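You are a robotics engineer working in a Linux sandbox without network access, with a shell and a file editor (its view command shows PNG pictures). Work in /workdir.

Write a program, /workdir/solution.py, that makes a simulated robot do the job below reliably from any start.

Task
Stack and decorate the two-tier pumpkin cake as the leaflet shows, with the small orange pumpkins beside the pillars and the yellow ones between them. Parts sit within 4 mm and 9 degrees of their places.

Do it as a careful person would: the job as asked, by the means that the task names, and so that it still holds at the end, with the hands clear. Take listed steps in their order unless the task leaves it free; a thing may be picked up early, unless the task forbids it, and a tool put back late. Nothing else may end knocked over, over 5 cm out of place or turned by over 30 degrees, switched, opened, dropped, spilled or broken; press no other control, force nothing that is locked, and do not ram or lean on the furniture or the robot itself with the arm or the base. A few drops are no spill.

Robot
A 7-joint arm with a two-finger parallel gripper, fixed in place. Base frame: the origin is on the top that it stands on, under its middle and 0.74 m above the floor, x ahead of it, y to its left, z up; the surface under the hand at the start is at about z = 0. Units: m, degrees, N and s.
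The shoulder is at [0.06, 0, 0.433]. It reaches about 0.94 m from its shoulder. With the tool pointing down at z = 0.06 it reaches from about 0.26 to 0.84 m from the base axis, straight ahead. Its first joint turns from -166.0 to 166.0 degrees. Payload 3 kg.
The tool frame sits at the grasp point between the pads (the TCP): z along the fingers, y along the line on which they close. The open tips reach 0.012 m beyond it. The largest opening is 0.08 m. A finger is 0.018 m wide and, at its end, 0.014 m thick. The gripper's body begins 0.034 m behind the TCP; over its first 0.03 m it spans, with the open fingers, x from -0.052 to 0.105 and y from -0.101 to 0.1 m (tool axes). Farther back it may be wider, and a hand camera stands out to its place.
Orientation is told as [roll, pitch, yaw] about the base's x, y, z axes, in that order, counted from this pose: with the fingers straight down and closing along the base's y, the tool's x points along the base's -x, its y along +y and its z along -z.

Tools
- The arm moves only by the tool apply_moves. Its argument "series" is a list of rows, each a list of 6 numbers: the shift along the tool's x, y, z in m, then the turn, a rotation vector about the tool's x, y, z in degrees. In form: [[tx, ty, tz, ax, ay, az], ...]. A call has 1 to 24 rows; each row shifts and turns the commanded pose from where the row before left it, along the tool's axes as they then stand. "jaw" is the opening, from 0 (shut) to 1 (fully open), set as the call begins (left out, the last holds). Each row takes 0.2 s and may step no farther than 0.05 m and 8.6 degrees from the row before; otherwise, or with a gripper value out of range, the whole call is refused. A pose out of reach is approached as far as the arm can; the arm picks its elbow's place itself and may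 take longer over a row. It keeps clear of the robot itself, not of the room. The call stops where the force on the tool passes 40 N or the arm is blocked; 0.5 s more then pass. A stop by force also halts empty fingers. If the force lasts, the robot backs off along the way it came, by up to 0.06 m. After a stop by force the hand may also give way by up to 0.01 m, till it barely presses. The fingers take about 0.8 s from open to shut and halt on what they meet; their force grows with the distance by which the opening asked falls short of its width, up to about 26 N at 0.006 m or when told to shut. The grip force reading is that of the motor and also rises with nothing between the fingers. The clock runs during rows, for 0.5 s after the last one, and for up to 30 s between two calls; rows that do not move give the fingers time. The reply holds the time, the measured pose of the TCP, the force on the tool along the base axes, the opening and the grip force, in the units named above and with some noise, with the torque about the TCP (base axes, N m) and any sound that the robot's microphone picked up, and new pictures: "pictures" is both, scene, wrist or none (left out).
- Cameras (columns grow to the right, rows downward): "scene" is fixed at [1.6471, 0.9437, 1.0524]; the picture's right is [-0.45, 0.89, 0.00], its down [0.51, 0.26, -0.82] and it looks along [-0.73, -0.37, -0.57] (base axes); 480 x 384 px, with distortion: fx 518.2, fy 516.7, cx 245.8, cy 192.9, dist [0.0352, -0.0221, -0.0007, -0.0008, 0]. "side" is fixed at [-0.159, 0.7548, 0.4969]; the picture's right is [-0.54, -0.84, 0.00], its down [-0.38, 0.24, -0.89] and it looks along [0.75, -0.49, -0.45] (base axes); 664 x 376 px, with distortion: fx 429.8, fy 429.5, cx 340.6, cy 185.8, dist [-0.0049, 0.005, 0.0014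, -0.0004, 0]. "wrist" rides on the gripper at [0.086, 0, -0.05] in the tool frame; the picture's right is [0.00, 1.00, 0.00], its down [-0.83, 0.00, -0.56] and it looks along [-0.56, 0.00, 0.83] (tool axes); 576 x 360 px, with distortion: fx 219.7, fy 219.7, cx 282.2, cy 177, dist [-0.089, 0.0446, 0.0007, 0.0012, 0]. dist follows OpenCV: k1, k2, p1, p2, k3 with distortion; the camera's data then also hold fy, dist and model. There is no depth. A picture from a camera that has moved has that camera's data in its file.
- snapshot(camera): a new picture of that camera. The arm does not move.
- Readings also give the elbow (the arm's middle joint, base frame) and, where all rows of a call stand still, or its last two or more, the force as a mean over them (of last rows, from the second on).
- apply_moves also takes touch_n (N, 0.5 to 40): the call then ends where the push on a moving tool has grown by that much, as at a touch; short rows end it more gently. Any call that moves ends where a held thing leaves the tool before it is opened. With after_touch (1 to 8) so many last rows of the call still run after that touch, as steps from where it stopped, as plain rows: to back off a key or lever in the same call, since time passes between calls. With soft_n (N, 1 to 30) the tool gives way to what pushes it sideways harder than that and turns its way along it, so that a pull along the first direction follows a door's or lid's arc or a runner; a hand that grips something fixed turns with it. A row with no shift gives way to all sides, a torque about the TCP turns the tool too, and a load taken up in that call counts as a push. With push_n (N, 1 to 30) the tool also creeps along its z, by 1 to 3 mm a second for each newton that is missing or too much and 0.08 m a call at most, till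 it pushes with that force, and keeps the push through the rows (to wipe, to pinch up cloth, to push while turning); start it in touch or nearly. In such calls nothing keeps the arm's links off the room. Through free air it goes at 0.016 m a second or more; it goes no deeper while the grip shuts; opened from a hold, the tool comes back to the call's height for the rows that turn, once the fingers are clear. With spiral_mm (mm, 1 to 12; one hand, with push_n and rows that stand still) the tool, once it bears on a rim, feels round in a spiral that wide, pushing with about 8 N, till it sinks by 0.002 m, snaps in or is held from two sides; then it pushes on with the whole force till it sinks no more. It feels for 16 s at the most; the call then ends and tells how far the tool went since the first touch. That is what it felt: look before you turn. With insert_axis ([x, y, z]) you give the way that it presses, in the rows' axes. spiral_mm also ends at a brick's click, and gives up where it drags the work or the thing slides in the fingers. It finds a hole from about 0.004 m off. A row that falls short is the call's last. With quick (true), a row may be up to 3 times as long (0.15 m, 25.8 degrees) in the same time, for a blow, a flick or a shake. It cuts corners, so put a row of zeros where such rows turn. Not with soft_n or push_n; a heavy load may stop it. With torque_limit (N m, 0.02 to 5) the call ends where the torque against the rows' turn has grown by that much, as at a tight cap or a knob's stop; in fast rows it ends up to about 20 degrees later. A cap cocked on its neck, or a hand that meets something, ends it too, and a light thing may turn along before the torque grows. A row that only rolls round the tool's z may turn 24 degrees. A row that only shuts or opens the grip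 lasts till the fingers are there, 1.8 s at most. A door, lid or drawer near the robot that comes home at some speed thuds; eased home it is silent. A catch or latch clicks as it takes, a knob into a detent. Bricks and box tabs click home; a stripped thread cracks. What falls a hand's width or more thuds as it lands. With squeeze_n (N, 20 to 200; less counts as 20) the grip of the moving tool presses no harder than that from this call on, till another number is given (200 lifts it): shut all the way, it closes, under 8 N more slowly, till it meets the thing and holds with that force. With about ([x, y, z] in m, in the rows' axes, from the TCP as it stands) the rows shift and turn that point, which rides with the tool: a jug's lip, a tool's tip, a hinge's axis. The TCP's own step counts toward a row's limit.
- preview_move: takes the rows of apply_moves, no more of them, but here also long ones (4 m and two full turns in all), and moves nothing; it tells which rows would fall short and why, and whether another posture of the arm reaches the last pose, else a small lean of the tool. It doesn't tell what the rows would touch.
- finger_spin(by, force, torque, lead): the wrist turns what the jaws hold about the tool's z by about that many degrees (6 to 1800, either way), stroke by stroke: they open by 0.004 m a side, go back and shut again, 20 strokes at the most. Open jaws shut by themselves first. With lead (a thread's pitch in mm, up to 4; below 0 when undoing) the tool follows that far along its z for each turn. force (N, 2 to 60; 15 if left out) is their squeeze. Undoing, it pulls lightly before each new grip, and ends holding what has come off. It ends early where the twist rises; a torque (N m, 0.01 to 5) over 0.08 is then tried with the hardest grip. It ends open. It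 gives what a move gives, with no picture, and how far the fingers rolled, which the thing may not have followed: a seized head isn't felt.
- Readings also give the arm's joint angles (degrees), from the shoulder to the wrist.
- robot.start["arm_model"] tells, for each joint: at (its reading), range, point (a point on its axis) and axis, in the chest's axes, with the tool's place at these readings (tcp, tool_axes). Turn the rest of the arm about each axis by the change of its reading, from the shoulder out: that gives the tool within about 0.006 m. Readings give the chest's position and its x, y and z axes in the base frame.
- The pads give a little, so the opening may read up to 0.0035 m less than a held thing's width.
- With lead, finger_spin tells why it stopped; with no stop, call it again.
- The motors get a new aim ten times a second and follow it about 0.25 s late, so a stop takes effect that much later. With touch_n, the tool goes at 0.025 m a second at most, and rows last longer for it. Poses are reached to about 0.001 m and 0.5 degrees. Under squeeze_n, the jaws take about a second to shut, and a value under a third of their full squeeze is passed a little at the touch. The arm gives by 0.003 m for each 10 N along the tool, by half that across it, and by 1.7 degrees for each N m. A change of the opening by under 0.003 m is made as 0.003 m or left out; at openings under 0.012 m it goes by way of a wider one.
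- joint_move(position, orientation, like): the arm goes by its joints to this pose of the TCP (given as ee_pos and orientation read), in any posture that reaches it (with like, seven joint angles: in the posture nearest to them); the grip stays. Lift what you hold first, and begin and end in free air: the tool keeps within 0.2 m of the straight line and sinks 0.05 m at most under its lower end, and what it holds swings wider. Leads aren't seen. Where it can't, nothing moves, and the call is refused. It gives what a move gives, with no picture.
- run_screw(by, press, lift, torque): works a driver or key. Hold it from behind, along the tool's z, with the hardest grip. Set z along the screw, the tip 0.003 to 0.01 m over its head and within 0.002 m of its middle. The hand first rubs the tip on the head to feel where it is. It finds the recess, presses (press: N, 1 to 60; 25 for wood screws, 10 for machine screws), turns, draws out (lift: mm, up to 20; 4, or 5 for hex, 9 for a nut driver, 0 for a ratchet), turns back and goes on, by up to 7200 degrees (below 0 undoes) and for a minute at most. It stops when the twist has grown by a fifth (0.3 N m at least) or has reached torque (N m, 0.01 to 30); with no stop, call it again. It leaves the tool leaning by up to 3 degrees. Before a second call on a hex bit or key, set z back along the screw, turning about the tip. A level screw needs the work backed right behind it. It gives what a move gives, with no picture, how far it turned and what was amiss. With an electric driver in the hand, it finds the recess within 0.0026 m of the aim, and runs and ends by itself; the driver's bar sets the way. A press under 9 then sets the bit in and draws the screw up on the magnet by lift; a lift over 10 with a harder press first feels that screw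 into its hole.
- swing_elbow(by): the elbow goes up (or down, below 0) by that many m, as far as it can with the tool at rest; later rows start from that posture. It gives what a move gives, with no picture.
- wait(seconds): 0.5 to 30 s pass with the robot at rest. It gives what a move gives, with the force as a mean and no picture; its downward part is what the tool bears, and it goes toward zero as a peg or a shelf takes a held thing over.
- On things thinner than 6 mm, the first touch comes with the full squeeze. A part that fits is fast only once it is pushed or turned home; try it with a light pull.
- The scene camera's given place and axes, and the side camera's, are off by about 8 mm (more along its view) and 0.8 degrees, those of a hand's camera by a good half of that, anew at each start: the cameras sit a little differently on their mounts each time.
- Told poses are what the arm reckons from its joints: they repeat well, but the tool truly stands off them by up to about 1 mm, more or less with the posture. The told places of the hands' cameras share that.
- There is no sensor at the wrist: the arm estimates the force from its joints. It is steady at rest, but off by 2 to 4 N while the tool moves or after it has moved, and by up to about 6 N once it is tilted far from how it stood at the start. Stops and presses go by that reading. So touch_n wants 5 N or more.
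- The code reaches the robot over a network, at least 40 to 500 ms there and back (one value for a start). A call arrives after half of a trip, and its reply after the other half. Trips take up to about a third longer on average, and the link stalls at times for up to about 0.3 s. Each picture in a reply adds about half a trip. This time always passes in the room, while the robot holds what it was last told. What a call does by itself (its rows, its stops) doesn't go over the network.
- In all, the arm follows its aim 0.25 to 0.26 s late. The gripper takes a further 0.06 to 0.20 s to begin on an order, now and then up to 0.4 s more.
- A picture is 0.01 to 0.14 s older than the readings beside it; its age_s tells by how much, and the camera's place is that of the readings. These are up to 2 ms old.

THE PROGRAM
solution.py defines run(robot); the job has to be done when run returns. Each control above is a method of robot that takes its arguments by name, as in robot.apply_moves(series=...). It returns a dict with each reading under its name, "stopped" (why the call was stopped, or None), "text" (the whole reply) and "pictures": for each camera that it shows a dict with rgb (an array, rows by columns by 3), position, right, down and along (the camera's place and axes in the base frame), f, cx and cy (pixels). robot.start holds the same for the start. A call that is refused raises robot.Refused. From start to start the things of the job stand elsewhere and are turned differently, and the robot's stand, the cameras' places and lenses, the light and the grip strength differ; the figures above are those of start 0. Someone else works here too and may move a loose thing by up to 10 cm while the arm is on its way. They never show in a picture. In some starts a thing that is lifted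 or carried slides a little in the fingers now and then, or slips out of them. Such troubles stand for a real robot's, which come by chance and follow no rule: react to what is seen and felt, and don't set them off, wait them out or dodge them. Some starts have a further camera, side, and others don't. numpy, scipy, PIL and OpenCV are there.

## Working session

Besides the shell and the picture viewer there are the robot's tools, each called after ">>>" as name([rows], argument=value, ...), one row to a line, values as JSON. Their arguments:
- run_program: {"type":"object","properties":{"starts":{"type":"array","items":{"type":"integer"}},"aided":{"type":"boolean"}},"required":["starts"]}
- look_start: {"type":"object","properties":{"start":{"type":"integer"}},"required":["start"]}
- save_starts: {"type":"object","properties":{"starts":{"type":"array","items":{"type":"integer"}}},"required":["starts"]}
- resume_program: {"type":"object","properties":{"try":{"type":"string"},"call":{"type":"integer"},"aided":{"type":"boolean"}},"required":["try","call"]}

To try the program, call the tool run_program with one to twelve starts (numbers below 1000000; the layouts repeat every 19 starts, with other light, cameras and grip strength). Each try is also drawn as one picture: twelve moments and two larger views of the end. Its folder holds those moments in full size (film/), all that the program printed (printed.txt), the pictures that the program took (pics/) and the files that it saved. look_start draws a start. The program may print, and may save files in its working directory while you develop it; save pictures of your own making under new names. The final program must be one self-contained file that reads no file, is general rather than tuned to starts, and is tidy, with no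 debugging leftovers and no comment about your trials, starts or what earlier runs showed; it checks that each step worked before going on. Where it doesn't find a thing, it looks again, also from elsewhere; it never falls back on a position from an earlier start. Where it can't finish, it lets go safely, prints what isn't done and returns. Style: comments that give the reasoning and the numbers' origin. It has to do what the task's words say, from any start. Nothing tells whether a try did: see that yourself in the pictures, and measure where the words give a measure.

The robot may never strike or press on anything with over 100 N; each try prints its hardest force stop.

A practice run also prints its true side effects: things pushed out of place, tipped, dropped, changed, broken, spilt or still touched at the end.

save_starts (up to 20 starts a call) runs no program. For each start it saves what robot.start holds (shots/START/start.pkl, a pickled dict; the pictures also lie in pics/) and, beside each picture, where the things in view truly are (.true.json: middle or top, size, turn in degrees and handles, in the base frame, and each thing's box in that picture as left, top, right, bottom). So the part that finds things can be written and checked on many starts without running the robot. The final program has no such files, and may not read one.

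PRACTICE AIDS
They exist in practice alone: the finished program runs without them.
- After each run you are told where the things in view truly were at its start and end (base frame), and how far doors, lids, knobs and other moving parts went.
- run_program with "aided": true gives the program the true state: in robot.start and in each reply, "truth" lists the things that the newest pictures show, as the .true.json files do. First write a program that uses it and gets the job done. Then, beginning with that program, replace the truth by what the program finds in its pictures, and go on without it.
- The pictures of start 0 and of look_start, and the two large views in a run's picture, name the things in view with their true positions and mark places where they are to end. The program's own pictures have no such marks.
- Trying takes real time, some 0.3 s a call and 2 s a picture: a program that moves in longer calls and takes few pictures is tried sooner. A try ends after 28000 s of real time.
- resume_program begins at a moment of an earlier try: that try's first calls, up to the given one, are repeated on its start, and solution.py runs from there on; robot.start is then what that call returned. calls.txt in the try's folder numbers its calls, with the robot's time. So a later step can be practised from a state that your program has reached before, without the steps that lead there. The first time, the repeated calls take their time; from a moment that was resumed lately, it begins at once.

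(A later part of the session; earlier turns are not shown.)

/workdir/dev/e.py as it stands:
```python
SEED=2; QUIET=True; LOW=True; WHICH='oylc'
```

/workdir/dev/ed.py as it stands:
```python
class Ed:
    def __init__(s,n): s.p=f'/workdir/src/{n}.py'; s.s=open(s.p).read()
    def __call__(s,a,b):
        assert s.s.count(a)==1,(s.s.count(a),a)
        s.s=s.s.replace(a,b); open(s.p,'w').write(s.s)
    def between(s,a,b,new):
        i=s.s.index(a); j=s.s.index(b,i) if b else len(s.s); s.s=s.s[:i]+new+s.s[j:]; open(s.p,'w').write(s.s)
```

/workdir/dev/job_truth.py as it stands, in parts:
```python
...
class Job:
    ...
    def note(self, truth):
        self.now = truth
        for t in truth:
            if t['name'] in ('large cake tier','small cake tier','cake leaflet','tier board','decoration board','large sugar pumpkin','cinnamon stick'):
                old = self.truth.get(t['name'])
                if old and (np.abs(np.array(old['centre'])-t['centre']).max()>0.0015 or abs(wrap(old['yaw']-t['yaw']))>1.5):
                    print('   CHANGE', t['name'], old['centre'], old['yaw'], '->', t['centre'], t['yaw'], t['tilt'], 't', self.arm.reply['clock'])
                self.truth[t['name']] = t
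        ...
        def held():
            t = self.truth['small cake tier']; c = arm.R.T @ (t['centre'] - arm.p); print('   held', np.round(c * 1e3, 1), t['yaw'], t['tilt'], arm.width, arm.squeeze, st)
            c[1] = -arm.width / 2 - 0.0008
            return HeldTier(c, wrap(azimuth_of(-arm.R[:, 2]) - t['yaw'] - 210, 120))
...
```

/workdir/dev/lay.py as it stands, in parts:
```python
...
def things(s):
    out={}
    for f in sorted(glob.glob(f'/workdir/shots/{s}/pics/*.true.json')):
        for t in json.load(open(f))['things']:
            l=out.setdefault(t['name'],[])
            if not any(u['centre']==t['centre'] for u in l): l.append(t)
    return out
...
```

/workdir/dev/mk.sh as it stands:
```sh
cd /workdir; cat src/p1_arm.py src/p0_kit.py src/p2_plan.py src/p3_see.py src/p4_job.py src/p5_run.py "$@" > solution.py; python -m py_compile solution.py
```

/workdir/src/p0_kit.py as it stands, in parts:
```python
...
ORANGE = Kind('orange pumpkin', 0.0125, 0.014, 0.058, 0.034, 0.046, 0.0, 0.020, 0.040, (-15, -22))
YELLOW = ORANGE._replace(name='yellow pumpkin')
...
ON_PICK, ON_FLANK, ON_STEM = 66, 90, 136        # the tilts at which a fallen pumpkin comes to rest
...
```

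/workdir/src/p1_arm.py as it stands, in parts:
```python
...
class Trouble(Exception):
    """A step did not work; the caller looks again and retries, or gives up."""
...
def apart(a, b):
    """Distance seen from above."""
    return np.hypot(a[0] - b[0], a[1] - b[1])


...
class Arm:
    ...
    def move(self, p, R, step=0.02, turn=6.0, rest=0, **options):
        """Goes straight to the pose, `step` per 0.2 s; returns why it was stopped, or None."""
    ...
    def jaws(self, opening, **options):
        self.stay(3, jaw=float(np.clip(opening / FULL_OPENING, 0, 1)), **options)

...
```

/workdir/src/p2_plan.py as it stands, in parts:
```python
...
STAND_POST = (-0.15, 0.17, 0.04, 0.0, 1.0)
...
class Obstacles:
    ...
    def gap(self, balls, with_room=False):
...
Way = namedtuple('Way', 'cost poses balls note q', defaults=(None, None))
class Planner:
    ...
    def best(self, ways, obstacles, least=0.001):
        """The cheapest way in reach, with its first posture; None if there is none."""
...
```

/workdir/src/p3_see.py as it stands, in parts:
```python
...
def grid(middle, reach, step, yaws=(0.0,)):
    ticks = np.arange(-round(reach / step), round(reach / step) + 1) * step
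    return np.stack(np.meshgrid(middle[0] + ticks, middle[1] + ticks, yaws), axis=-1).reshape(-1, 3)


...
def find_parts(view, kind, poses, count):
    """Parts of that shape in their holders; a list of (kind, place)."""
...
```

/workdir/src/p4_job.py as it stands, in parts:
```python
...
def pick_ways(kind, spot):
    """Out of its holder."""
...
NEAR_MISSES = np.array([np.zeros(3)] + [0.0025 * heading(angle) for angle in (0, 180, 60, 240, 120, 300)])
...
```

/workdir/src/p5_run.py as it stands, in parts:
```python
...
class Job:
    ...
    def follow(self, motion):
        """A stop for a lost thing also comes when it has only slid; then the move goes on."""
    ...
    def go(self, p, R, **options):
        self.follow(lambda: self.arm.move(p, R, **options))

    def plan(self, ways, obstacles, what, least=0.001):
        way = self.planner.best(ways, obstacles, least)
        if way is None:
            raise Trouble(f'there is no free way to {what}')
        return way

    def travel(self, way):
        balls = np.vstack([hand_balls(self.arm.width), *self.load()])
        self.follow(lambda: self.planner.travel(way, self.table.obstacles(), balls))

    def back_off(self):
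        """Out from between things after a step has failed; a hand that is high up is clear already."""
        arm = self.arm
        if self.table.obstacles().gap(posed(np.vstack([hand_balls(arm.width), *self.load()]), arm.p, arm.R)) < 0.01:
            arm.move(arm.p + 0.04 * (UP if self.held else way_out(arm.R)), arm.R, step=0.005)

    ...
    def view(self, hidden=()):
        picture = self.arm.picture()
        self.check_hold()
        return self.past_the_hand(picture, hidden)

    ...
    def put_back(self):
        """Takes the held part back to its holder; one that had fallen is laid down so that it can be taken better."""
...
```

```bash
cd /workdir; sed -n '/^22[0-8] /p;/^24[2-9] /p;/^25[0-2] /p' runs/187_start3/all.txt | cut -c1-150; grep -n "c24[0-9]\|c25[0-9]" runs/187_start3/log.txt | cut -c1-140; sed -n '/^30[5-7] /p' runs/187_start9/all.txt | cut -c1-150; sed -n '/^def find_lying/,/^def sits/p' src/p3_see.py | head -70
```

```text
220 joint 0  347.3 [0.202, 0.319, 0.1042] [-0.1, 15.2, 44.8] [-2.0, 0.9, -0.4] 0.04 0.1 
221 apply 1  348.1 [0.2019, 0.319, 0.1041] [-0.1, 15.2, 45.0] [-2.0, 0.9, -0.5] 0.04 0.1 
222 apply 2  349.1 [0.1961, 0.3123, 0.0702] [-0.1, 15.2, 45.0] [0.0, 1.2, -0.7] 0.04 0.0 
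223 apply 4  350.4 [0.192, 0.3079, 0.0459] [-0.2, 15.2, 44.9] [-0.8, 1.1, -1.4] 0.04 0.0 
224 apply 3 jaw 0.0000 352.0 [0.192, 0.3079, 0.0459] [-0.2, 15.2, 44.9] [-0.8, 1.1, -1.4] 0.024 43.7 
225 apply 4  354.1 [0.1913, 0.3081, 0.0682] [-0.1, 15.1, 44.9] [0.6, 3.5, -1.0] 0.0016 43.9 stopped in row 4: the held thing left th
226 joint 0  355.8 [0.2027, 0.3271, 0.2091] [0.0, 7.8, 60.0] [-0.7, 3.2, -4.0] 0.0016 44.4 
227 apply 1  356.5 [0.2026, 0.3271, 0.209] [0.1, 7.8, 59.9] [-0.7, 3.1, -4.3] 0.0016 44.1 
228 joint 0  358.0 [0.2226, 0.3258, 0.2842] [0.1, 17.9, 29.8] [-0.5, 1.2, -2.9] 0.0016 44.2 
242 joint 0  387.6 [0.2443, 0.2723, 0.2517] [-0.1, 18.0, 15.1] [0.1, 1.2, -0.6] 0.0024 43.6 
243 apply 1  388.3 [0.2447, 0.2723, 0.2516] [-0.1, 18.0, 15.1] [0.0, 1.2, -0.5] 0.0024 43.8 
244 joint 0  393.2 [0.7081, 0.2803, 0.255] [-0.1, 8.0, 165.1] [-2.2, 2.0, -0.2] 0.0024 44.0 
245 apply 1  394.0 [0.7081, 0.2804, 0.2551] [-0.1, 8.0, 165.1] [-2.2, 2.1, -0.3] 0.0024 44.1 
246 joint 0  398.8 [0.3196, 0.2914, 0.2246] [-0.2, 37.7, 15.8] [-1.4, 0.9, -1.1] 0.0 33.9 the held thing left the tool; the comman
247 joint 0  399.6 [0.3162, 0.2908, 0.2243] [0.3, 37.9, 15.3] [-0.5, 0.8, -1.3] 0.0 34.1 
248 apply 1  400.4 [0.3164, 0.2908, 0.2244] [0.3, 37.9, 15.3] [-0.5, 0.8, -1.4] 0.0 33.8 
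249 apply 3 jaw 0.0400 402.6 [0.3163, 0.2908, 0.2243] [0.3, 37.9, 15.3] [-0.5, 0.8, -1.4] 0.04 0.0 
250 joint 0  404.5 [0.162, 0.4369, 0.1039] [-0.2, 15.0, 74.9] [-0.3, 1.7, -0.2] 0.04 0.0 
251 apply 1  405.3 [0.1619, 0.437, 0.1039] [-0.1, 15.0, 74.9] [-0.4, 1.8, -0.3] 0.04 0.0 
252 joint 0  406.9 [0.1765, 0.4528, 0.284] [0.2, 17.9, 60.0] [1.0, 2.8, -2.9] 0.04 0.0 
72:  394 c246    STOP joint_move the held thing left the tool; the commanded pose is now the measured o [-1.4, 0.9, -1.1]
73:  400 c248 look_at_boards [] 8 True pics 66
74:  405 c251 TROUBLE in pick the orange pumpkin is not where it was pic 66
75:  405 c251 back_off 
76:  405 c251 check_holder False
77:  422 c259 find_fallen orange pumpkin (array([153.7, 440.8,   6.1]), 'err', array([ 2.3, -2.8, 15.9]), 'tilt', 21, 180, 'share', np.float
78:  422 c259 TROUBLE in pick_up the orange pumpkin stands in a holder pic 70
79:  422 c259 back_off 
305 apply 1  585.2 [0.1622, 0.1629, 0.143] [-0.2, 0.9, -90.1] [-0.1, 0.9, -0.8] 0.0358 0.1 
306 joint 0  590.4 [0.2508, 0.1789, 0.1325] [0.7, 7.7, 149.5] [-1.0, -0.1, 0.1] 0.0358 0.1 the arm was blocked (arm near the robot'
307 joint 0  594.3 [0.4877, -0.16, 0.4137] [0.2, 17.9, 59.9] [0.0, 1.5, -0.3] 0.0358 0.0 
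def find_lying(view, kind, near, reach, ground):
    """Where such a part seems to lie on that height: a list of (middle, yaw)."""
    z = ground + kind.radius
    if kind in RODS:
        pattern, step, turn = rod_pattern(kind, z), 0.001 + kind.radius / 2, 0.3 / (kind.top - kind.foot) * 2
    else:
        pattern, step, turn = pumpkin_pattern(kind, z, quarters=4), 0.004, 0.0
    poses = grid(near, reach, step, np.arange(0, 180, turn or 180))
    found = search(view, pattern, poses, step, turn, least=0.9, spacing=0.02, count=12)
    return [(at_height(p, z), yaw) for p, yaw, _ in found if pumpkin_kind(view, kind, at_height(p, z)) is kind]


def fit_lying(kind, views, middles, yaws):
    """The pose of a fallen part from what `find_lying` gave in views from several sides; None if it isn't one."""
    rays = [np.eye(3) - np.outer(*[unit(p - view.origin)] * 2) for view, p in zip(views, middles)]
    middle = np.linalg.solve(sum(rays), sum(ray @ view.origin for ray, view in zip(rays, views)))
    if kind in RODS:
        pivot, tilts = (kind.top - kind.foot) / 2, range(74, 107, 4)
    else:
        pivot, yaws, tilts = belly(kind)[0] - kind.foot, range(0, 360, 10), (20, 45, *(ON_PICK, ON_FLANK, ON_STEM))
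    axes = [turned('yz', [tilt, yaw]) @ UP for tilt in tilts for yaw in yaws]
    best, least = None, 0.6
    for guess in clearest(views, kind, [(middle - pivot * axis, axis) for axis in axes], 5):
        for _ in range(2):      # the outlines of the first fit are nearer to the true ones
            guess = fit_part(views, kind, guess, np.cross(UP, guess[1]), pivot, [0.003] * 3 + [0.15] * 2)
        if guess.share > least:
            best, least = guess, guess.share
    return best


def on_blue(view, poses):
    """The poses that have a blue board around them."""
    return poses[match(view, [Term('blue', circle(0.03, BOARD_TOP, 8))], poses) > 0.3]


CAKE_PATTERN = [Term('pale', np.vstack([circle(r, CAKE_TOP) for r in (0.06, 0.095)]), circle(0.122, CAKE_TOP, 24)),
                Term('vivid', circle(0.115, 0.004, 24), None, 0.3)]     # the gold board shows on the near side
CAKE_FROM_ABOVE = [Term('pale', inner, outer, 0.6)      # an edge in each quarter, unlike a corner of the leaflet
                   for inner, outer in zip(*(np.split(circle(r, CAKE_TOP, 24), 4) for r in (0.09, 0.122)))]
TIER_PATTERN = [Term('pale', circle(0.03, PEDESTAL_TOP + TIER_HEIGHT, 8)),
                Term('pale', circle(0.061, PEDESTAL_TOP + PLATE_THICKNESS, 16), circle(0.08, PEDESTAL_TOP, 16), 0.7),
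                Term('blue', circle(0.09, 0.03, 16), None, 0.6)]


def cake_marks(filled):
    """The dark round marks of the large tier: (place, height, radius) of empty holes and pillar mouths."""
    return [(p, PILLAR_TOP, PILLAR_MOUTH) if p in filled else (p, CAKE_TOP, HOLES[p.kind])
            for p in PLACES if p.kind is PILLAR or p not in filled]


def sight_marks(view, cake, filled, reach=0.004):
    """Where the picture shows those marks: {place: point}."""
    points = {place: find_hole(view, at_height(cake.hole(place), z), radius, reach) for place, z, radius in cake_marks(filled)}
    return {place: point for place, point in points.items() if point is not None}


def find_cake(view, near, reach, filled):
    """The large tier: roughly by its outline, then by its marks and the pumpkins on it."""
    unturned = Disc(np.zeros(3), 0.0)
    marks = [(at_height(unturned.hole(place), z), radius) for place, z, radius in cake_marks(filled)]
    pattern = [Term('shade', np.vstack([p + circle(0.4 * r, 0, round(r / 0.0015)) for p, r in marks]),
                    np.vstack([p + circle(r + 0.002, 0, round(r / 0.001)) for p, r in marks]))]
    pumpkins = [unturned.hole(place) + 0.01 * UP for place in filled if place.kind is not PILLAR]
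    if pumpkins:
        pattern.append(Term('vivid', np.vstack([p + circle(0.006, 0, 4) for p in pumpkins])))
    for rough, _, _ in search(view, CAKE_PATTERN[:1], grid(near, reach, 0.008), 0.008, least=0.5):
        for middle, yaw, _ in search(view, pattern, grid(rough, 0.015, 0.003, np.arange(0, 360, 4)), 0.003, 4):
            seen = sight_marks(view, Disc(middle, yaw), filled, 0.006)
            if len(seen) >= 3:
                fit = least_squares(lambda x: np.ravel([(Disc(at_height(x, 0), x[2]).hole(place) - p)[:2] * 1e3
```

```bash
cd /workdir; for f in runs/1[78]*/all.txt; do grep -H -B1 -A1 "left th" $f | awk -v f=$f '{print}' | sed 's/runs\///; s/\/all.txt//; s/stopped in //; s/the held thing left.*/LEFT/' | awk '{ $5=$5; print }' | sed -E 's/\] \[[^]]*\] \[[^]]*\]/]/' ; done | grep -v "^--" | grep -A1 -B1 "0\.0[0-2][0-9]* [0-9.]* .*LEFT\| 0\.0 [0-9.]* .*LEFT" | cut -c1-120 | head -50
```

```text
183_start1-205 apply 4 297.5 [0.3801, 0.0235, 0.0677] 0.0241 30.2
183_start1:206 apply 3 298.7 [0.3804, 0.0235, 0.1168] 0.0 22.8 row 3: LEFT
183_start1-207 joint 0 300.7 [0.4168, 0.0233, 0.2846] 0.0 22.5
--
183_start27-130 apply 4 197.4 [0.1289, 0.4149, 0.0676] 0.0241 28.2
183_start27:131 apply 3 198.6 [0.1293, 0.4153, 0.1175] 0.0 21.4 row 3: LEFT
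183_start27-132 joint 0 200.3 [0.1603, 0.4334, 0.2841] 0.0 21.9
187_start3-224 apply 3 jaw 0.0000 352.0 [0.192, 0.3079, 0.0459] 0.024 43.7
187_start3:225 apply 4 354.1 [0.1913, 0.3081, 0.0682] 0.0016 43.9 row 4: LEFT
187_start3-226 joint 0 355.8 [0.2027, 0.3271, 0.2091] 0.0016 44.4
187_start3-245 apply 1 394.0 [0.7081, 0.2804, 0.2551] 0.0024 44.1
187_start3:246 joint 0 398.8 [0.3196, 0.2914, 0.2246] 0.0 33.9 LEFT
187_start3-247 joint 0 399.6 [0.3162, 0.2908, 0.2243] 0.0 34.1
```

```bash
cd /workdir/dev; grep -n "Grip(\|2 \* .*kind.radius\|2 \* self.held.kind.radius\|tip, axis, _" ../src/*.py | cut -c1-170; grep -n "STAND_POST" ../src/*.py; sed -n '/^def pumpkin_kind/,/^def /p;/^def belly/,/^def /p' ../src/p3_see.py
```

```text
../src/p4_job.py:108:    spread, holding = hand_balls(grip.opening), np.vstack([hand_balls(2 * grip.kind.radius), part_balls(grip)])
../src/p4_job.py:119:        grip = Grip(kind, R.T @ (at_height(spot, kind.foot) - grasp), R.T @ UP, kind.opening)
../src/p4_job.py:151:            yield tip + reach * axis, tip, axis, azimuth_of(axis) + skew, 2 * kind.radius, abs(skew) / 40
../src/p4_job.py:156:        width = 2 * kind.radius / np.cos(np.radians(skew)) + 0.018 * np.tan(np.radians(abs(skew)))
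../src/p4_job.py:165:        grip = Grip(kind, R.T @ (held_tip - grasp), R.T @ held_axis, width + spare)
../src/p4_job.py:217:    holding, spread = np.vstack([hand_balls(2 * kind.radius), part_balls(grip)]), hand_balls(kind.opening - 0.004)
../src/p5_run.py:27:        if isinstance(self.held, Grip) and not -0.006 < self.arm.width - 2 * self.held.kind.radius < 0.003:
../src/p5_run.py:222:            arm.jaws(2 * kind.radius + 0.003)       # a finger that arrives at full speed flings it away
../src/p5_run.py:269:        (tip, axis, _), views = self.find_fallen(kind)
../src/p5_run.py:310:        view, (kind, tip, axis, _) = View(picture, self.mount), self.held
../src/p2_plan.py:28:STAND_POST = (-0.15, 0.17, 0.04, 0.0, 1.0)
../src/p2_plan.py:59:        self.drums = np.array([STAND_POST, *drums], float)
def belly(kind):
    """The height of a pumpkin's middle in its holder, and half its height without the stem."""
    top = kind.top - (0.004 if kind is not LARGE else 0.0)
    return (kind.holder + top) / 2, (top - kind.holder) / 2


def part_cloud(kind):
def pumpkin_kind(view, shape, middle):
    """Tells the small ones apart by their colour; other kinds stay as they are."""
    if shape not in (ORANGE, YELLOW):
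        return shape
    return ORANGE if np.nanmedian(view.read('red', view.pixels(middle + circle(0.008, 0.005)))) > 0.5 else YELLOW


def find_parts(view, kind, poses, count):
```

```bash
cd /workdir/dev; python3 - <<'EOF'
from ed import Ed
e=Ed('p4_job')
e('''# A held part's lower end and its axis, in the tool's axes, and the opening that it was taken with.
Grip = namedtuple('Grip', 'kind tip axis opening')''','''# A held part's lower end and its axis, in the tool's axes, and the opening that it was taken with.
Grip = namedtuple('Grip', 'kind tip axis opening by_stem', defaults=(False,))''')
e=Ed('p2_plan')
e('''STAND_POST = (-0.15, 0.17, 0.04, 0.0, 1.0)
''','''STAND_POST = (-0.15, 0.17, 0.04, 0.0, 1.0)
TRUNK = (0.06, 0.0, 0.09, 0.0, 0.49)        # the robot itself, up to its shoulder
''')
e('[STAND_POST, *drums]','[STAND_POST, TRUNK, *drums]')
e=Ed('p3_see')
e('(20, 45, *(ON_PICK, ON_FLANK, ON_STEM))','(20, 45, ON_PICK, ON_FLANK, ON_STEM, 175)')
e=Ed('p5_run')
e.between('''        if isinstance(self.held, Grip) and not -0.006''','''    def follow(''','''        grip, width = self.held, self.arm.width
        if not isinstance(grip, Grip) or -0.006 < width - 2 * grip.kind.radius < 0.003:
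            return
        if grip.kind not in (ORANGE, YELLOW) or not 0.001 < width < 0.005:
            self.held, self.lost_at = None, self.arm.p
            raise Trouble(f'the {grip.kind.name} is not in the fingers')
        if not grip.by_stem:        # its body has slid past the pads, which takes 2 cm
            self.held = grip._replace(tip=self.origin.note.tip - 0.02 * grip.axis, by_stem=True)
            raise Trouble(f'the {grip.kind.name} hangs by its stem')

''')
e('''            arm.jaws(2 * kind.radius + 0.003)       # a finger that arrives at full speed flings it away
''','''            for opening in np.linspace(way.note.opening, 2 * kind.radius + 0.003, 3)[1:]:
                arm.jaws(opening)       # a finger that arrives at full speed flings it away
''')
e('''view, (kind, tip, axis, _) = View''','''view, (kind, tip, axis, *_) = View''')
e.between('''        if apart(self.lost_at, spot) < 0.03:''','''                self.table.waiting.append(self.table.holders.pop())''','''        way = self.planner.best(pick_ways(kind, spot), self.table.obstacles(skip=spot), -0.002)
        if way and apart(self.lost_at, spot) < 0.03:
            self.arm.jaws(kind.opening)
            self.travel(way)
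            if find_parts(self.view(), kind, grid(spot, 0.003, 0.003), 1):
''')
e('''                    if fit:
                        return fit, views''','''                    if fit and self.table.is_vacant(fit.tip + (kind.grip - kind.foot) * fit.axis):
                        return fit, views''')
e.between('''        self.travel(self.plan([Way(0.0, poses[-1:]''','''        self.held, self.lost_at = None, None if''','''        (grasp, R), lifted, shift = poses[2], poses[3][0], NEAR_MISSES[0]
        if np.linalg.norm(arm.p - grasp) > 0.008:       # else it has hardly left its place
            self.travel(self.plan([Way(0.0, poses[-1:], self.origin.balls[-1:])], self.table.obstacles(), 'put it down', -0.01))
            for shift in NEAR_MISSES:
                self.go(lifted + shift, R, step=0.006)
                arm.move(grasp + shift, R, step=0.002, touch_n=10)
                if arm.p[2] < grasp[2] + 0.006:
                    break
''')
e('''        self.back_off()
        if self.held and empty_handed:
            self.put_back()''','''        if self.held and self.held.by_stem:
            self.put_back()
        self.back_off()
        if self.held and empty_handed:
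            self.put_back()''')
e=Ed('p4_job')
e('''    def obstacles(self, skip=None''','''    def is_vacant(self, point):
        """Whether that point lies outside of all known things."""
        return self.obstacles(floor=-1.0).gap(np.array([[*point, 0.0]])) > -0.002

    def obstacles(self, skip=None''')
EOF
sed -n '/    def put_back/,/    def attempt/p' ../src/p5_run.py; grep -n "^Fit\|namedtuple" ../src/p3_see.py; timeout 500 python3 t7.py 2>&1 | tail -22 | cut -c1-150
```

```text
    def put_back(self):
        """Takes the held part back to its holder; one that had fallen is laid down so that it can be taken better."""
        arm, planned = self.arm, self.origin.note
        poses = [(p - R @ (self.held.tip - planned.tip), R) for p, R in self.origin.poses]
        (grasp, R), lifted, shift = poses[2], poses[3][0], NEAR_MISSES[0]
        if np.linalg.norm(arm.p - grasp) > 0.008:       # else it has hardly left its place
            self.travel(self.plan([Way(0.0, poses[-1:], self.origin.balls[-1:])], self.table.obstacles(), 'put it down', -0.01))
            for shift in NEAR_MISSES:
                self.go(lifted + shift, R, step=0.006)
                arm.move(grasp + shift, R, step=0.002, touch_n=10)
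                if arm.p[2] < grasp[2] + 0.006:
                    break
        self.held, self.lost_at = None, None if (R @ planned.axis)[2] > 0.9 else arm.p
        arm.jaws(planned.opening)
        for p, R in poses[1::-1]:
            self.go(p + shift, R, step=0.005)

    def get_clear(self, empty_handed):
        if isinstance(self.held, HeldTier):
            self.return_tier()
        if self.held and self.held.by_stem:
            self.put_back()
        self.back_off()
        if self.held and empty_handed:
            self.put_back()

    def attempt(self, step, *arguments):
83:Term = namedtuple('Term', 'map inner outer enough', defaults=(None, 1.0))
335:PartFit = namedtuple('PartFit', 'tip axis share')
0 3/3 l15 d62 | 2/2 l15 d62 | 1/1 l15 d62 | 6/6 l-15 d16 | 5/5 l-15 d16 | 4/4 l-15 d16 | 3/3 l-15 d16 | 2/2 l-15 d16 | 1/1 l-22 d15 | 1/1 l-25 d16 | 1
1 3/3 l15 d62 | 2/2 l15 d62 | 1/1 l15 d62 | 6/6 l-15 d16 | 5/5 l-15 d16 | 4/4 l-15 d16 | 3/3 l-15 d16 | 2/2 l-15 d16 | 1/1 l-15 d16 | 1/1 l-35 d16 | 1
2 3/3 l15 d62 | 2/2 l15 d62 | 1/1 l15 d62 | 6/6 l-15 d16 | 5/5 l-15 d16 | 4/4 l-15 d16 | 3/3 l-15 d16 | 2/2 l-15 d16 | 1/1 l-15 d16 | 1/1 l-25 d16 | 1
3 3/3 l15 d62 | 2/2 l15 d62 | 1/1 l15 d62 | 6/6 l-15 d16 | 5/5 l-15 d16 | 4/4 l-15 d16 | 3/3 l-15 d16 | 2/2 l-15 d16 | 1/1 l-22 d15 | 1/1 l-25 d16 | 1
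4 3/3 l15 d62 | 2/2 l15 d62 | 1/1 l25 d62 | 6/6 l-15 d16 | 5/5 l-15 d16 | 4/4 l-15 d16 | 3/3 l-15 d16 | 2/2 l-15 d16 | 1/1 l-15 d16 | 1/1 l-25 d16 | 1
5 3/3 l15 d62 | 2/2 l15 d62 | 1/1 l25 d62 | 6/6 l-15 d16 | 5/5 l-15 d16 | 4/4 l-15 d16 | 3/3 l-15 d16 | 2/2 l-15 d16 | 1/1 l-15 d16 | 1/1 l-25 d16 | 1
6 3/3 l15 d62 | 2/2 l15 d62 | 1/1 l15 d62 | 6/6 l-15 d16 | 5/5 l-15 d16 | 4/4 l-15 d16 | 3/3 l-15 d16 | 2/2 l-15 d16 | 1/1 l-15 d16 | 1/1 l-25 d16 | 1
7 3/3 l15 d62 | 2/2 l15 d62 | 1/1 l15 d62 | 6/6 l-15 d16 | 5/5 l-15 d16 | 4/4 l-15 d16 | 3/3 l-15 d16 | 2/2 l-15 d16 | 1/1 l-22 d15 | 1/1 l-25 d16 | 1
8 3/3 l15 d62 | 2/2 l15 d62 | 1/1 l15 d62 | 6/6 l-15 d16 | 5/5 l-15 d16 | 4/4 l-15 d16 | 3/3 l-15 d16 | 2/2 l-15 d16 | 1/1 l-15 d16 | 1/1 l-25 d16 | 1
9 3/3 l15 d62 | 2/2 l15 d62 | 1/1 l15 d62 | 6/6 l-15 d16 | 5/5 l-15 d16 | 4/4 l-22 d15 | 3/3 l-22 d15 | 2/2 l-15 d16 | 1/1 l-15 d16 | 1/1 l-35 d16 | 1
10 3/3 l15 d62 | 2/2 l15 d62 | 1/1 l25 d62 | 6/6 l-15 d16 | 5/5 l-15 d16 | 4/4 l-15 d16 | 3/3 l-15 d16 | 2/2 l-15 d16 | 1/1 l-15 d16 | 1/1 l-25 d16 | 
11 3/3 l15 d62 | 2/2 l15 d62 | 1/1 l25 d62 | 6/6 l-15 d16 | 5/5 l-15 d16 | 4/4 l-15 d16 | 3/3 l-15 d16 | 2/2 l-15 d16 | 1/1 l-15 d16 | 1/1 l-25 d16 | 
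12 3/3 l15 d62 | 2/2 l15 d62 | 1/1 l15 d62 | 6/6 l-15 d16 | 5/5 l-15 d16 | 4/4 l-15 d16 | 3/3 l-15 d16 | 2/2 l-15 d16 | 1/1 l-22 d15 | 1/1 l-25 d16 | 
13 3/3 l15 d62 | 2/2 l15 d62 | 1/1 l15 d62 | 6/6 l-15 d16 | 5/5 l-15 d16 | 4/4 l-15 d16 | 3/3 l-15 d16 | 2/2 l-15 d16 | 1/1 l-15 d16 | 1/1 l-25 d16 | 
14 3/3 l15 d62 | 2/2 l15 d62 | 1/1 l25 d62 | 6/6 l-15 d16 | 5/5 l-15 d16 | 4/4 l-15 d16 | 3/3 l-15 d16 | 2/2 l-15 d16 | 1/1 l-22 d15 | 1/1 l-25 d16 | 
15 3/3 l15 d62 | 2/2 l15 d62 | 1/1 l15 d62 | 6/6 l-15 d16 | 5/5 l-15 d16 | 4/4 l-15 d16 | 3/3 l-15 d16 | 2/2 l-15 d16 | 1/1 l-22 d15 | 1/1 l-25 d16 | 
16 3/3 l15 d62 | 2/2 l15 d62 | 1/1 l15 d62 | 6/6 l-15 d16 | 5/5 l-15 d16 | 4/4 l-15 d16 | 3/3 l-15 d16 | 2/2 l-15 d16 | 1/1 l-22 d15 | 1/1 l-25 d16 | 
17 3/3 l15 d62 | 2/2 l15 d62 | 1/1 l25 d62 | 6/6 l-15 d16 | 5/5 l-15 d16 | 4/4 l-15 d16 | 3/3 l-15 d16 | 2/2 l-15 d16 | 1/1 l-22 d15 | 1/1 l-35 d16 | 
18 3/3 l15 d62 | 2/2 l15 d62 | 1/1 l25 d62 | 6/6 l-15 d16 | 5/5 l-15 d16 | 4/4 l-15 d16 | 3/3 l-15 d16 | 2/2 l-15 d16 | 1/1 l-15 d16 | 1/1 l-25 d16 | 
```

```bash
cd /workdir/dev; timeout 570 python3 t7.py > t7.out 2>&1;  awk -F'|' '{printf "%s:%s; ", substr($1,1,2), $NF}' t7.out; cd ..; echo "QUIET=False" > dev/e.py; sh dev/mk.sh dev/debug.py dev/e.py
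```

```text
0 : 1/1 l-40 d11 19s; 1 : 1/1 l-40 d11 20s; 2 : 1/1 l-40 d11 20s; 3 : 1/1 l-40 d11 11s; 4 : 1/1 l-40 d11 15s; 5 : 1/1 l-40 d11 15s; 6 : 1/1 l-40 d11 14s; 7 : 1/1 l-40 d11 12s; 8 : 1/1 l-40 d11 13s; 9 : 1/1 l-40 d11 17s; 10: 1/1 l-40 d11 15s; 11: 1/1 l-40 d11 15s; 12: 1/1 l-40 d11 14s; 13: 1/1 l-40 d11 12s; 14: 1/1 l-48 d11 17s; 15: NOPICK 13s; 16: 1/1 l-40 d11 13s; 17: 1/1 l-48 d11 13s; 18: 1/1 l-40 d11 17s; 
```

>>> run_program(starts=[200,201,202,203,204,205,206,207], aided=true)

```text
start 200: the program ran to its end; ended at 623 s after 385 calls; force stops 0; side effects: none; picture: runs/188_start200/film.png
truly, at the start (base frame, m): cake pillar middle [0.707, 0.389, 0.07], turned 168.0 degrees; cake pillar middle [0.77, 0.376, 0.07], turned 168.0 degrees; cake pillar middle [0.834, 0.363, 0.07], turned 168.0 degrees; small sugar pumpkin middle [0.231, 0.419, 0.036], turned -170.0 degrees; small sugar pumpkin middle [0.167, 0.407, 0.036], turned -170.0 degrees; small sugar pumpkin middle [0.178, 0.343, 0.036], turned -170.0 degrees; small sugar pumpkin middle [0.242, 0.355, 0.036], turned -170.0 degrees; small sugar pumpkin middle [0.103, 0.396, 0.036], turned -170.0 degrees; small sugar pumpkin middle [0.114, 0.332, 0.036], turned -170.0 degrees; small cake tier middle [0.74, 0.229, 0.073], turned 168.0 degrees; large sugar pumpkin middle [0.234, 0.257, 0.041], turned -170.0 degrees; cinnamon stick middle [0.15, 0.242, 0.032], turned -170.0 degrees; cake leaflet middle [0.445, -0.028, 0.133], turned -178.0 degrees; large cake tier middle [0.465, 0.255, 0.039], turned -180.0 degrees; tier board middle [0.747, 0.263, 0.026], turned 168.0 degrees
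truly, at the end (base frame, m): cake pillar middle [0.504, 0.278, 0.07], turned -112.0 degrees; cake pillar middle [0.427, 0.278, 0.07], turned -115.0 degrees; cake pillar middle [0.466, 0.21, 0.07], turned -128.0 degrees; small sugar pumpkin middle [0.535, 0.295, 0.08], turned 106.0 degrees; small sugar pumpkin middle [0.395, 0.214, 0.08], turned 159.0 degrees; small sugar pumpkin middle [0.465, 0.174, 0.08], turned -4.0 degrees; small sugar pumpkin middle [0.465, 0.336, 0.08], turned -156.0 degrees; small sugar pumpkin middle [0.395, 0.295, 0.08], turned -108.0 degrees; small sugar pumpkin middle [0.535, 0.214, 0.08], turned 174.0 degrees; small cake tier middle [0.465, 0.255, 0.148], turned -60.0 degrees; large sugar pumpkin middle [0.465, 0.255, 0.188], turned -150.0 degrees; cinnamon stick middle [0.465, 0.255, 0.221], turned -137.0 degrees; large cake tier middle [0.465, 0.255, 0.039], turned 180.0 degrees; cake leaflet middle [0.445, -0.028, 0.133], turned -178.0 degrees; decoration board middle [0.186, 0.299, 0.017], turned -170.0 degrees; tier board middle [0.747, 0.263, 0.026], turned 168.0 degrees

start 201: the program ran to its end; ended at 942 s after 435 calls; force stops 0; side effects: cake pumpkin on the floor; picture: runs/188_start201/film.png
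truly, at the start (base frame, m): cake pillar middle [0.687, 0.38, 0.07], turned -169.0 degrees; cake pillar middle [0.751, 0.393, 0.07], turned -169.0 degrees; cake pillar middle [0.814, 0.406, 0.07], turned -169.0 degrees; small sugar pumpkin middle [0.223, 0.401, 0.036], turned -174.0 degrees; small sugar pumpkin middle [0.158, 0.394, 0.036], turned -174.0 degrees; small sugar pumpkin middle [0.165, 0.329, 0.036], turned -174.0 degrees; small sugar pumpkin middle [0.23, 0.336, 0.036], turned -174.0 degrees; small sugar pumpkin middle [0.093, 0.387, 0.036], turned -174.0 degrees; small sugar pumpkin middle [0.1, 0.322, 0.036], turned -174.0 degrees; small cake tier middle [0.781, 0.246, 0.073], turned -169.0 degrees; large sugar pumpkin middle [0.215, 0.239, 0.041], turned -174.0 degrees; cinnamon stick middle [0.13, 0.23, 0.032], turned -174.0 degrees; large cake tier middle [0.465, 0.255, 0.039], turned 180.0 degrees; decoration board middle [0.17, 0.285, 0.017], turned -174.0 degrees
truly, at the end (base frame, m): cake pillar middle [0.466, 0.21, 0.07], turned -81.0 degrees; cake pillar middle [0.504, 0.277, 0.07], turned -116.0 degrees; cake pillar middle [0.426, 0.277, 0.07], turned -122.0 degrees; small sugar pumpkin middle [0.465, 0.174, 0.08], turned 38.0 degrees; small sugar pumpkin middle [0.535, 0.215, 0.08], turned 81.0 degrees; small sugar pumpkin middle [0.395, 0.295, 0.08], turned 171.0 degrees; small sugar pumpkin middle [0.465, 0.336, 0.08], turned -166.0 degrees; small sugar pumpkin middle [0.535, 0.296, 0.08], turned 146.0 degrees; small sugar pumpkin middle [0.189, 0.201, -0.73], turned 43.0 degrees; small cake tier middle [0.781, 0.246, 0.073], turned -169.0 degrees; large sugar pumpkin middle [0.215, 0.239, 0.041], turned -174.0 degrees; cinnamon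 stick middle [0.13, 0.23, 0.032], turned -174.0 degrees; large cake tier middle [0.465, 0.255, 0.039], turned -180.0 degrees; decoration board middle [0.17, 0.285, 0.017], turned -174.0 degrees; cake leaflet middle [0.449, -0.026, 0.133], turned 178.0 degrees; tier board middle [0.774, 0.281, 0.026], turned -169.0 degrees
TROUBLE come_over the yellow pumpkin is not in the fingers
TROUBLE find_fallen no yellow pumpkin was found
TROUBLE find_fallen no yellow pumpkin was found
TROUBLE find_fallen no yellow pumpkin was found
TROUBLE find_fallen no yellow pumpkin was found
TROUBLE find_fallen no yellow pumpkin was found
TROUBLE find_fallen no yellow pumpkin was found
Stopped: no yellow pumpkin was found. Not done: yellow pumpkin, large pumpkin, cinnamon stick, small tier

start 202: the program ran to its end; ended at 536 s after 380 calls; force stops 0; side effects: none; picture: runs/188_start202/film.png
truly, at the start (base frame, m): cake pillar middle [0.702, 0.316, 0.07], turned 179.0 degrees; cake pillar middle [0.767, 0.315, 0.07], turned 179.0 degrees; cake pillar middle [0.832, 0.315, 0.07], turned 179.0 degrees; small sugar pumpkin middle [0.264, 0.366, 0.036], turned -178.0 degrees; small sugar pumpkin middle [0.199, 0.364, 0.036], turned -178.0 degrees; small sugar pumpkin middle [0.202, 0.299, 0.036], turned -178.0 degrees; small sugar pumpkin middle [0.267, 0.302, 0.036], turned -178.0 degrees; small sugar pumpkin middle [0.134, 0.362, 0.036], turned -178.0 degrees; small sugar pumpkin middle [0.137, 0.297, 0.036], turned -178.0 degrees; small cake tier middle [0.766, 0.165, 0.073], turned 179.0 degrees; large sugar pumpkin middle [0.245, 0.206, 0.041], turned -178.0 degrees; cinnamon stick middle [0.16, 0.203, 0.032], turned -178.0 degrees; large cake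 tier middle [0.465, 0.205, 0.039], turned -180.0 degrees; cake leaflet middle [0.483, -0.079, 0.133], turned 178.0 degrees; tier board middle [0.766, 0.2, 0.026], turned 179.0 degrees
truly, at the end (base frame, m): cake pillar middle [0.504, 0.227, 0.07], turned -70.0 degrees; cake pillar middle [0.427, 0.228, 0.07], turned -109.0 degrees; cake pillar middle [0.465, 0.16, 0.07], turned -106.0 degrees; small sugar pumpkin middle [0.535, 0.245, 0.08], turned 142.0 degrees; small sugar pumpkin middle [0.465, 0.286, 0.08], turned -167.0 degrees; small sugar pumpkin middle [0.465, 0.124, 0.08], turned 84.0 degrees; small sugar pumpkin middle [0.394, 0.164, 0.08], turned 154.0 degrees; small sugar pumpkin middle [0.395, 0.245, 0.08], turned -117.0 degrees; small sugar pumpkin middle [0.535, 0.164, 0.08], turned 148.0 degrees; small cake tier middle [0.464, 0.205, 0.148], turned -61.0 degrees; large sugar pumpkin middle [0.464, 0.206, 0.188], turned 117.0 degrees; cinnamon stick middle [0.464, 0.205, 0.221], turned 143.0 degrees; large cake tier middle [0.465, 0.205, 0.039], turned -180.0 degrees; cake leaflet middle [0.483, -0.079, 0.133], turned 178.0 degrees; tier board middle [0.766, 0.2, 0.026], turned 179.0 degrees; decoration board middle [0.203, 0.254, 0.017], turned -178.0 degrees

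start 203: the program ran to its end; ended at 645 s after 389 calls; force stops 0; side effects: none; picture: runs/188_start203/film.png
truly, at the start (base frame, m): cake pillar middle [0.664, 0.392, 0.07], turned 176.0 degrees; cake pillar middle [0.728, 0.387, 0.07], turned 176.0 degrees; cake pillar middle [0.793, 0.382, 0.07], turned 176.0 degrees; small sugar pumpkin middle [0.259, 0.391, 0.036], turned 175.0 degrees; small sugar pumpkin middle [0.194, 0.396, 0.036], turned 175.0 degrees; small sugar pumpkin middle [0.189, 0.331, 0.036], turned 175.0 degrees; small sugar pumpkin middle [0.253, 0.326, 0.036], turned 175.0 degrees; small sugar pumpkin middle [0.129, 0.402, 0.036], turned 175.0 degrees; small sugar pumpkin middle [0.124, 0.337, 0.036], turned 175.0 degrees; small cake tier middle [0.717, 0.237, 0.073], turned 176.0 degrees; large sugar pumpkin middle [0.221, 0.233, 0.041], turned 175.0 degrees; cinnamon stick middle [0.136, 0.24, 0.032], turned 175.0 degrees; large cake tier middle [0.465, 0.255, 0.039], turned -180.0 degrees; cake leaflet middle [0.473, -0.028, 0.133], turned 180.0 degrees; tier board middle [0.719, 0.272, 0.026], turned 176.0 degrees; decoration board middle [0.185, 0.287, 0.017], turned 175.0 degrees
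truly, at the end (base frame, m): cake pillar middle [0.466, 0.21, 0.07], turned -123.0 degrees; cake pillar middle [0.504, 0.278, 0.07], turned -121.0 degrees; cake pillar middle [0.426, 0.277, 0.07], turned -99.0 degrees; small sugar pumpkin middle [0.465, 0.174, 0.08], turned -5.0 degrees; small sugar pumpkin middle [0.535, 0.215, 0.08], turned 70.0 degrees; small sugar pumpkin middle [0.395, 0.295, 0.08], turned 175.0 degrees; small sugar pumpkin middle [0.465, 0.336, 0.08], turned -164.0 degrees; small sugar pumpkin middle [0.535, 0.295, 0.08], turned 178.0 degrees; small sugar pumpkin middle [0.395, 0.214, 0.08], turned 55.0 degrees; small cake tier middle [0.464, 0.254, 0.148], turned -60.0 degrees; large sugar pumpkin middle [0.464, 0.254, 0.188], turned 95.0 degrees; cinnamon stick middle [0.464, 0.254, 0.221], turned -161.0 degrees; large cake tier middle [0.465, 0.255, 0.039], turned 180.0 degrees; cake leaflet middle [0.473, -0.028, 0.133], turned 180.0 degrees; tier board middle [0.719, 0.272, 0.026], turned 176.0 degrees; decoration board middle [0.185, 0.286, 0.017], turned 175.0 degrees

start 204: the program ran to its end; ended at 833 s after 404 calls; force stops 0; side effects: cake pumpkin on the floor; picture: runs/188_start204/film.png
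truly, at the start (base frame, m): cake pillar middle [0.699, 0.346, 0.07], turned -156.0 degrees; cake pillar middle [0.758, 0.373, 0.07], turned -156.0 degrees; cake pillar middle [0.817, 0.4, 0.07], turned -156.0 degrees; small sugar pumpkin middle [0.231, 0.382, 0.036], turned -179.0 degrees; small sugar pumpkin middle [0.166, 0.38, 0.036], turned -179.0 degrees; small sugar pumpkin middle [0.167, 0.315, 0.036], turned -179.0 degrees; small sugar pumpkin middle [0.232, 0.317, 0.036], turned -179.0 degrees; small sugar pumpkin middle [0.101, 0.379, 0.036], turned -179.0 degrees; small sugar pumpkin middle [0.102, 0.314, 0.036], turned -179.0 degrees; small cake tier middle [0.82, 0.237, 0.073], turned -156.0 degrees; large sugar pumpkin middle [0.208, 0.221, 0.041], turned -179.0 degrees; cinnamon stick middle [0.123, 0.22, 0.032], turned -179.0 degrees; decoration board middle [0.168, 0.27, 0.017], turned -179.0 degrees
truly, at the end (base frame, m): cake pillar middle [0.504, 0.278, 0.07], turned -60.0 degrees; cake pillar middle [0.426, 0.277, 0.07], turned -91.0 degrees; cake pillar middle [0.465, 0.21, 0.07], turned -111.0 degrees; small sugar pumpkin middle [1.895, 0.758, -0.727], turned -16.0 degrees; small sugar pumpkin middle [0.166, 0.38, 0.036], turned -179.0 degrees; small sugar pumpkin middle [0.535, 0.296, 0.08], turned 164.0 degrees; small sugar pumpkin middle [0.232, 0.317, 0.036], turned -179.0 degrees; small sugar pumpkin middle [0.465, 0.173, 0.08], turned 31.0 degrees; small sugar pumpkin middle [0.102, 0.314, 0.036], turned -179.0 degrees; small cake tier middle [0.82, 0.237, 0.073], turned -156.0 degrees; large sugar pumpkin middle [0.208, 0.221, 0.041], turned -179.0 degrees; cinnamon stick middle [0.123, 0.22, 0.032], turned -179.0 degrees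; decoration board middle [0.168, 0.27, 0.017], turned -179.0 degrees; large cake tier middle [0.465, 0.255, 0.039], turned -180.0 degrees
TROUBLE come_over the orange pumpkin is not in the fingers
TROUBLE find_fallen no orange pumpkin was found
TROUBLE find_fallen no orange pumpkin was found
TROUBLE find_fallen no orange pumpkin was found
TROUBLE find_fallen no orange pumpkin was found
TROUBLE find_fallen no orange pumpkin was found
TROUBLE find_fallen no orange pumpkin was found
TROUBLE find_fallen no orange pumpkin was found
TROUBLE find_fallen no orange pumpkin was found
Stopped: no orange pumpkin was found. Not done: orange pumpkin, yellow pumpkin, yellow pumpkin, yellow pumpkin, large pumpkin, cinnamon stick, small tier

start 205: the program ran to its end; ended at 554 s after 380 calls; force stops 0; side effects: none; picture: runs/188_start205/film.png
truly, at the start (base frame, m): cake pillar middle [0.698, 0.315, 0.07], turned -166.0 degrees; cake pillar middle [0.762, 0.331, 0.07], turned -166.0 degrees; cake pillar middle [0.825, 0.347, 0.07], turned -166.0 degrees; small sugar pumpkin middle [0.254, 0.372, 0.036], turned -178.0 degrees; small sugar pumpkin middle [0.189, 0.37, 0.036], turned -178.0 degrees; small sugar pumpkin middle [0.191, 0.305, 0.036], turned -178.0 degrees; small sugar pumpkin middle [0.256, 0.307, 0.036], turned -178.0 degrees; small sugar pumpkin middle [0.124, 0.368, 0.036], turned -178.0 degrees; small sugar pumpkin middle [0.126, 0.303, 0.036], turned -178.0 degrees; small cake tier middle [0.798, 0.186, 0.073], turned -166.0 degrees; large sugar pumpkin middle [0.234, 0.212, 0.041], turned -178.0 degrees; cinnamon stick middle [0.149, 0.209, 0.032], turned -178.0 degrees; cake leaflet middle [0.435, -0.077, 0.133], turned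 178.0 degrees; large cake tier middle [0.465, 0.205, 0.039], turned 180.0 degrees
truly, at the end (base frame, m): cake pillar middle [0.426, 0.228, 0.07], turned -36.0 degrees; cake pillar middle [0.465, 0.16, 0.07], turned -113.0 degrees; cake pillar middle [0.504, 0.227, 0.07], turned -91.0 degrees; small sugar pumpkin middle [0.395, 0.245, 0.08], turned -149.0 degrees; small sugar pumpkin middle [0.395, 0.165, 0.08], turned 136.0 degrees; small sugar pumpkin middle [0.535, 0.245, 0.08], turned -173.0 degrees; small sugar pumpkin middle [0.535, 0.164, 0.08], turned 122.0 degrees; small sugar pumpkin middle [0.466, 0.124, 0.08], turned 33.0 degrees; small sugar pumpkin middle [0.465, 0.286, 0.08], turned -163.0 degrees; small cake tier middle [0.464, 0.206, 0.148], turned -60.0 degrees; large sugar pumpkin middle [0.465, 0.206, 0.188], turned 117.0 degrees; cinnamon stick middle [0.465, 0.206, 0.221], turned -154.0 degrees; large cake tier middle [0.465, 0.205, 0.039], turned 180.0 degrees; cake leaflet middle [0.435, -0.077, 0.133], turned 178.0 degrees; decoration board middle [0.193, 0.26, 0.017], turned -178.0 degrees; tier board middle [0.79, 0.22, 0.026], turned -166.0 degrees

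start 206: the program ran to its end; ended at 642 s after 387 calls; force stops 0; side effects: none; picture: runs/188_start206/film.png
truly, at the start (base frame, m): cake pillar middle [0.676, 0.384, 0.07], turned -175.0 degrees; cake pillar middle [0.741, 0.389, 0.07], turned -175.0 degrees; cake pillar middle [0.806, 0.394, 0.07], turned -175.0 degrees; small sugar pumpkin middle [0.264, 0.368, 0.036], turned -177.0 degrees; small sugar pumpkin middle [0.199, 0.364, 0.036], turned -177.0 degrees; small sugar pumpkin middle [0.203, 0.299, 0.036], turned -177.0 degrees; small sugar pumpkin middle [0.268, 0.303, 0.036], turned -177.0 degrees; small sugar pumpkin middle [0.135, 0.361, 0.036], turned -177.0 degrees; small sugar pumpkin middle [0.138, 0.296, 0.036], turned -177.0 degrees; small cake tier middle [0.753, 0.24, 0.073], turned -175.0 degrees; large sugar pumpkin middle [0.247, 0.207, 0.041], turned -177.0 degrees; cinnamon stick middle [0.162, 0.202, 0.032], turned -177.0 degrees; cake leaflet middle [0.437, -0.025, 0.133], turned 178.0 degrees; large cake tier middle [0.465, 0.255, 0.039], turned -180.0 degrees
truly, at the end (base frame, m): cake pillar middle [0.504, 0.277, 0.07], turned -65.0 degrees; cake pillar middle [0.427, 0.278, 0.07], turned -109.0 degrees; cake pillar middle [0.465, 0.21, 0.07], turned -84.0 degrees; small sugar pumpkin middle [0.535, 0.295, 0.08], turned 143.0 degrees; small sugar pumpkin middle [0.465, 0.336, 0.08], turned -168.0 degrees; small sugar pumpkin middle [0.465, 0.173, 0.08], turned 78.0 degrees; small sugar pumpkin middle [0.395, 0.214, 0.08], turned -177.0 degrees; small sugar pumpkin middle [0.395, 0.295, 0.08], turned -118.0 degrees; small sugar pumpkin middle [0.535, 0.214, 0.08], turned 148.0 degrees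; small cake tier middle [0.464, 0.255, 0.148], turned -60.0 degrees; large sugar pumpkin middle [0.465, 0.255, 0.188], turned 118.0 degrees; cinnamon stick middle [0.465, 0.255, 0.221], turned 154.0 degrees; large cake tier middle [0.465, 0.255, 0.039], turned 180.0 degrees; cake leaflet middle [0.437, -0.025, 0.133], turned 178.0 degrees; tier board middle [0.75, 0.274, 0.026], turned -175.0 degrees; decoration board middle [0.205, 0.254, 0.017], turned -177.0 degrees
TROUBLE come_over the arm was stopped (the arm was blocked (forearm on somethi

start 207: the program ran to its end; ended at 595 s after 380 calls; force stops 0; side effects: none; picture: runs/188_start207/film.png
truly, at the start (base frame, m): cake pillar middle [0.708, 0.326, 0.07], turned -165.0 degrees; cake pillar middle [0.771, 0.343, 0.07], turned -165.0 degrees; cake pillar middle [0.833, 0.36, 0.07], turned -165.0 degrees; small sugar pumpkin middle [0.266, 0.336, 0.036], turned 179.0 degrees; small sugar pumpkin middle [0.201, 0.338, 0.036], turned 179.0 degrees; small sugar pumpkin middle [0.2, 0.273, 0.036], turned 179.0 degrees; small sugar pumpkin middle [0.265, 0.271, 0.036], turned 179.0 degrees; small sugar pumpkin middle [0.136, 0.339, 0.036], turned 179.0 degrees; small sugar pumpkin middle [0.135, 0.274, 0.036], turned 179.0 degrees; small cake tier middle [0.81, 0.198, 0.073], turned -165.0 degrees; large sugar pumpkin middle [0.238, 0.177, 0.041], turned 179.0 degrees; cinnamon stick middle [0.153, 0.179, 0.032], turned 179.0 degrees; large cake tier middle [0.465, 0.205, 0.039], turned -180.0 degrees; decoration board middle [0.199, 0.228, 0.017], turned 179.0 degrees; cake leaflet middle [0.417, -0.075, 0.133], turned -175.0 degrees
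truly, at the end (base frame, m): cake pillar middle [0.426, 0.228, 0.07], turned -50.0 degrees; cake pillar middle [0.465, 0.16, 0.07], turned -111.0 degrees; cake pillar middle [0.504, 0.227, 0.07], turned -119.0 degrees; small sugar pumpkin middle [0.395, 0.245, 0.08], turned -135.0 degrees; small sugar pumpkin middle [0.394, 0.165, 0.08], turned 149.0 degrees; small sugar pumpkin middle [0.535, 0.245, 0.08], turned -178.0 degrees; small sugar pumpkin middle [0.535, 0.165, 0.08], turned 75.0 degrees; small sugar pumpkin middle [0.465, 0.124, 0.08], turned -32.0 degrees; small sugar pumpkin middle [0.465, 0.286, 0.08], turned -162.0 degrees; small cake tier middle [0.464, 0.206, 0.148], turned -60.0 degrees; large sugar pumpkin middle [0.463, 0.205, 0.188], turned 104.0 degrees; cinnamon stick middle [0.463, 0.205, 0.221], turned 127.0 degrees; large cake tier middle [0.465, 0.205, 0.039], turned 180.0 degrees; cake leaflet middle [0.417, -0.075, 0.133], turned -175.0 degrees; decoration board middle [0.199, 0.228, 0.017], turned 179.0 degrees; tier board middle [0.801, 0.232, 0.026], turned -165.0 degrees
```

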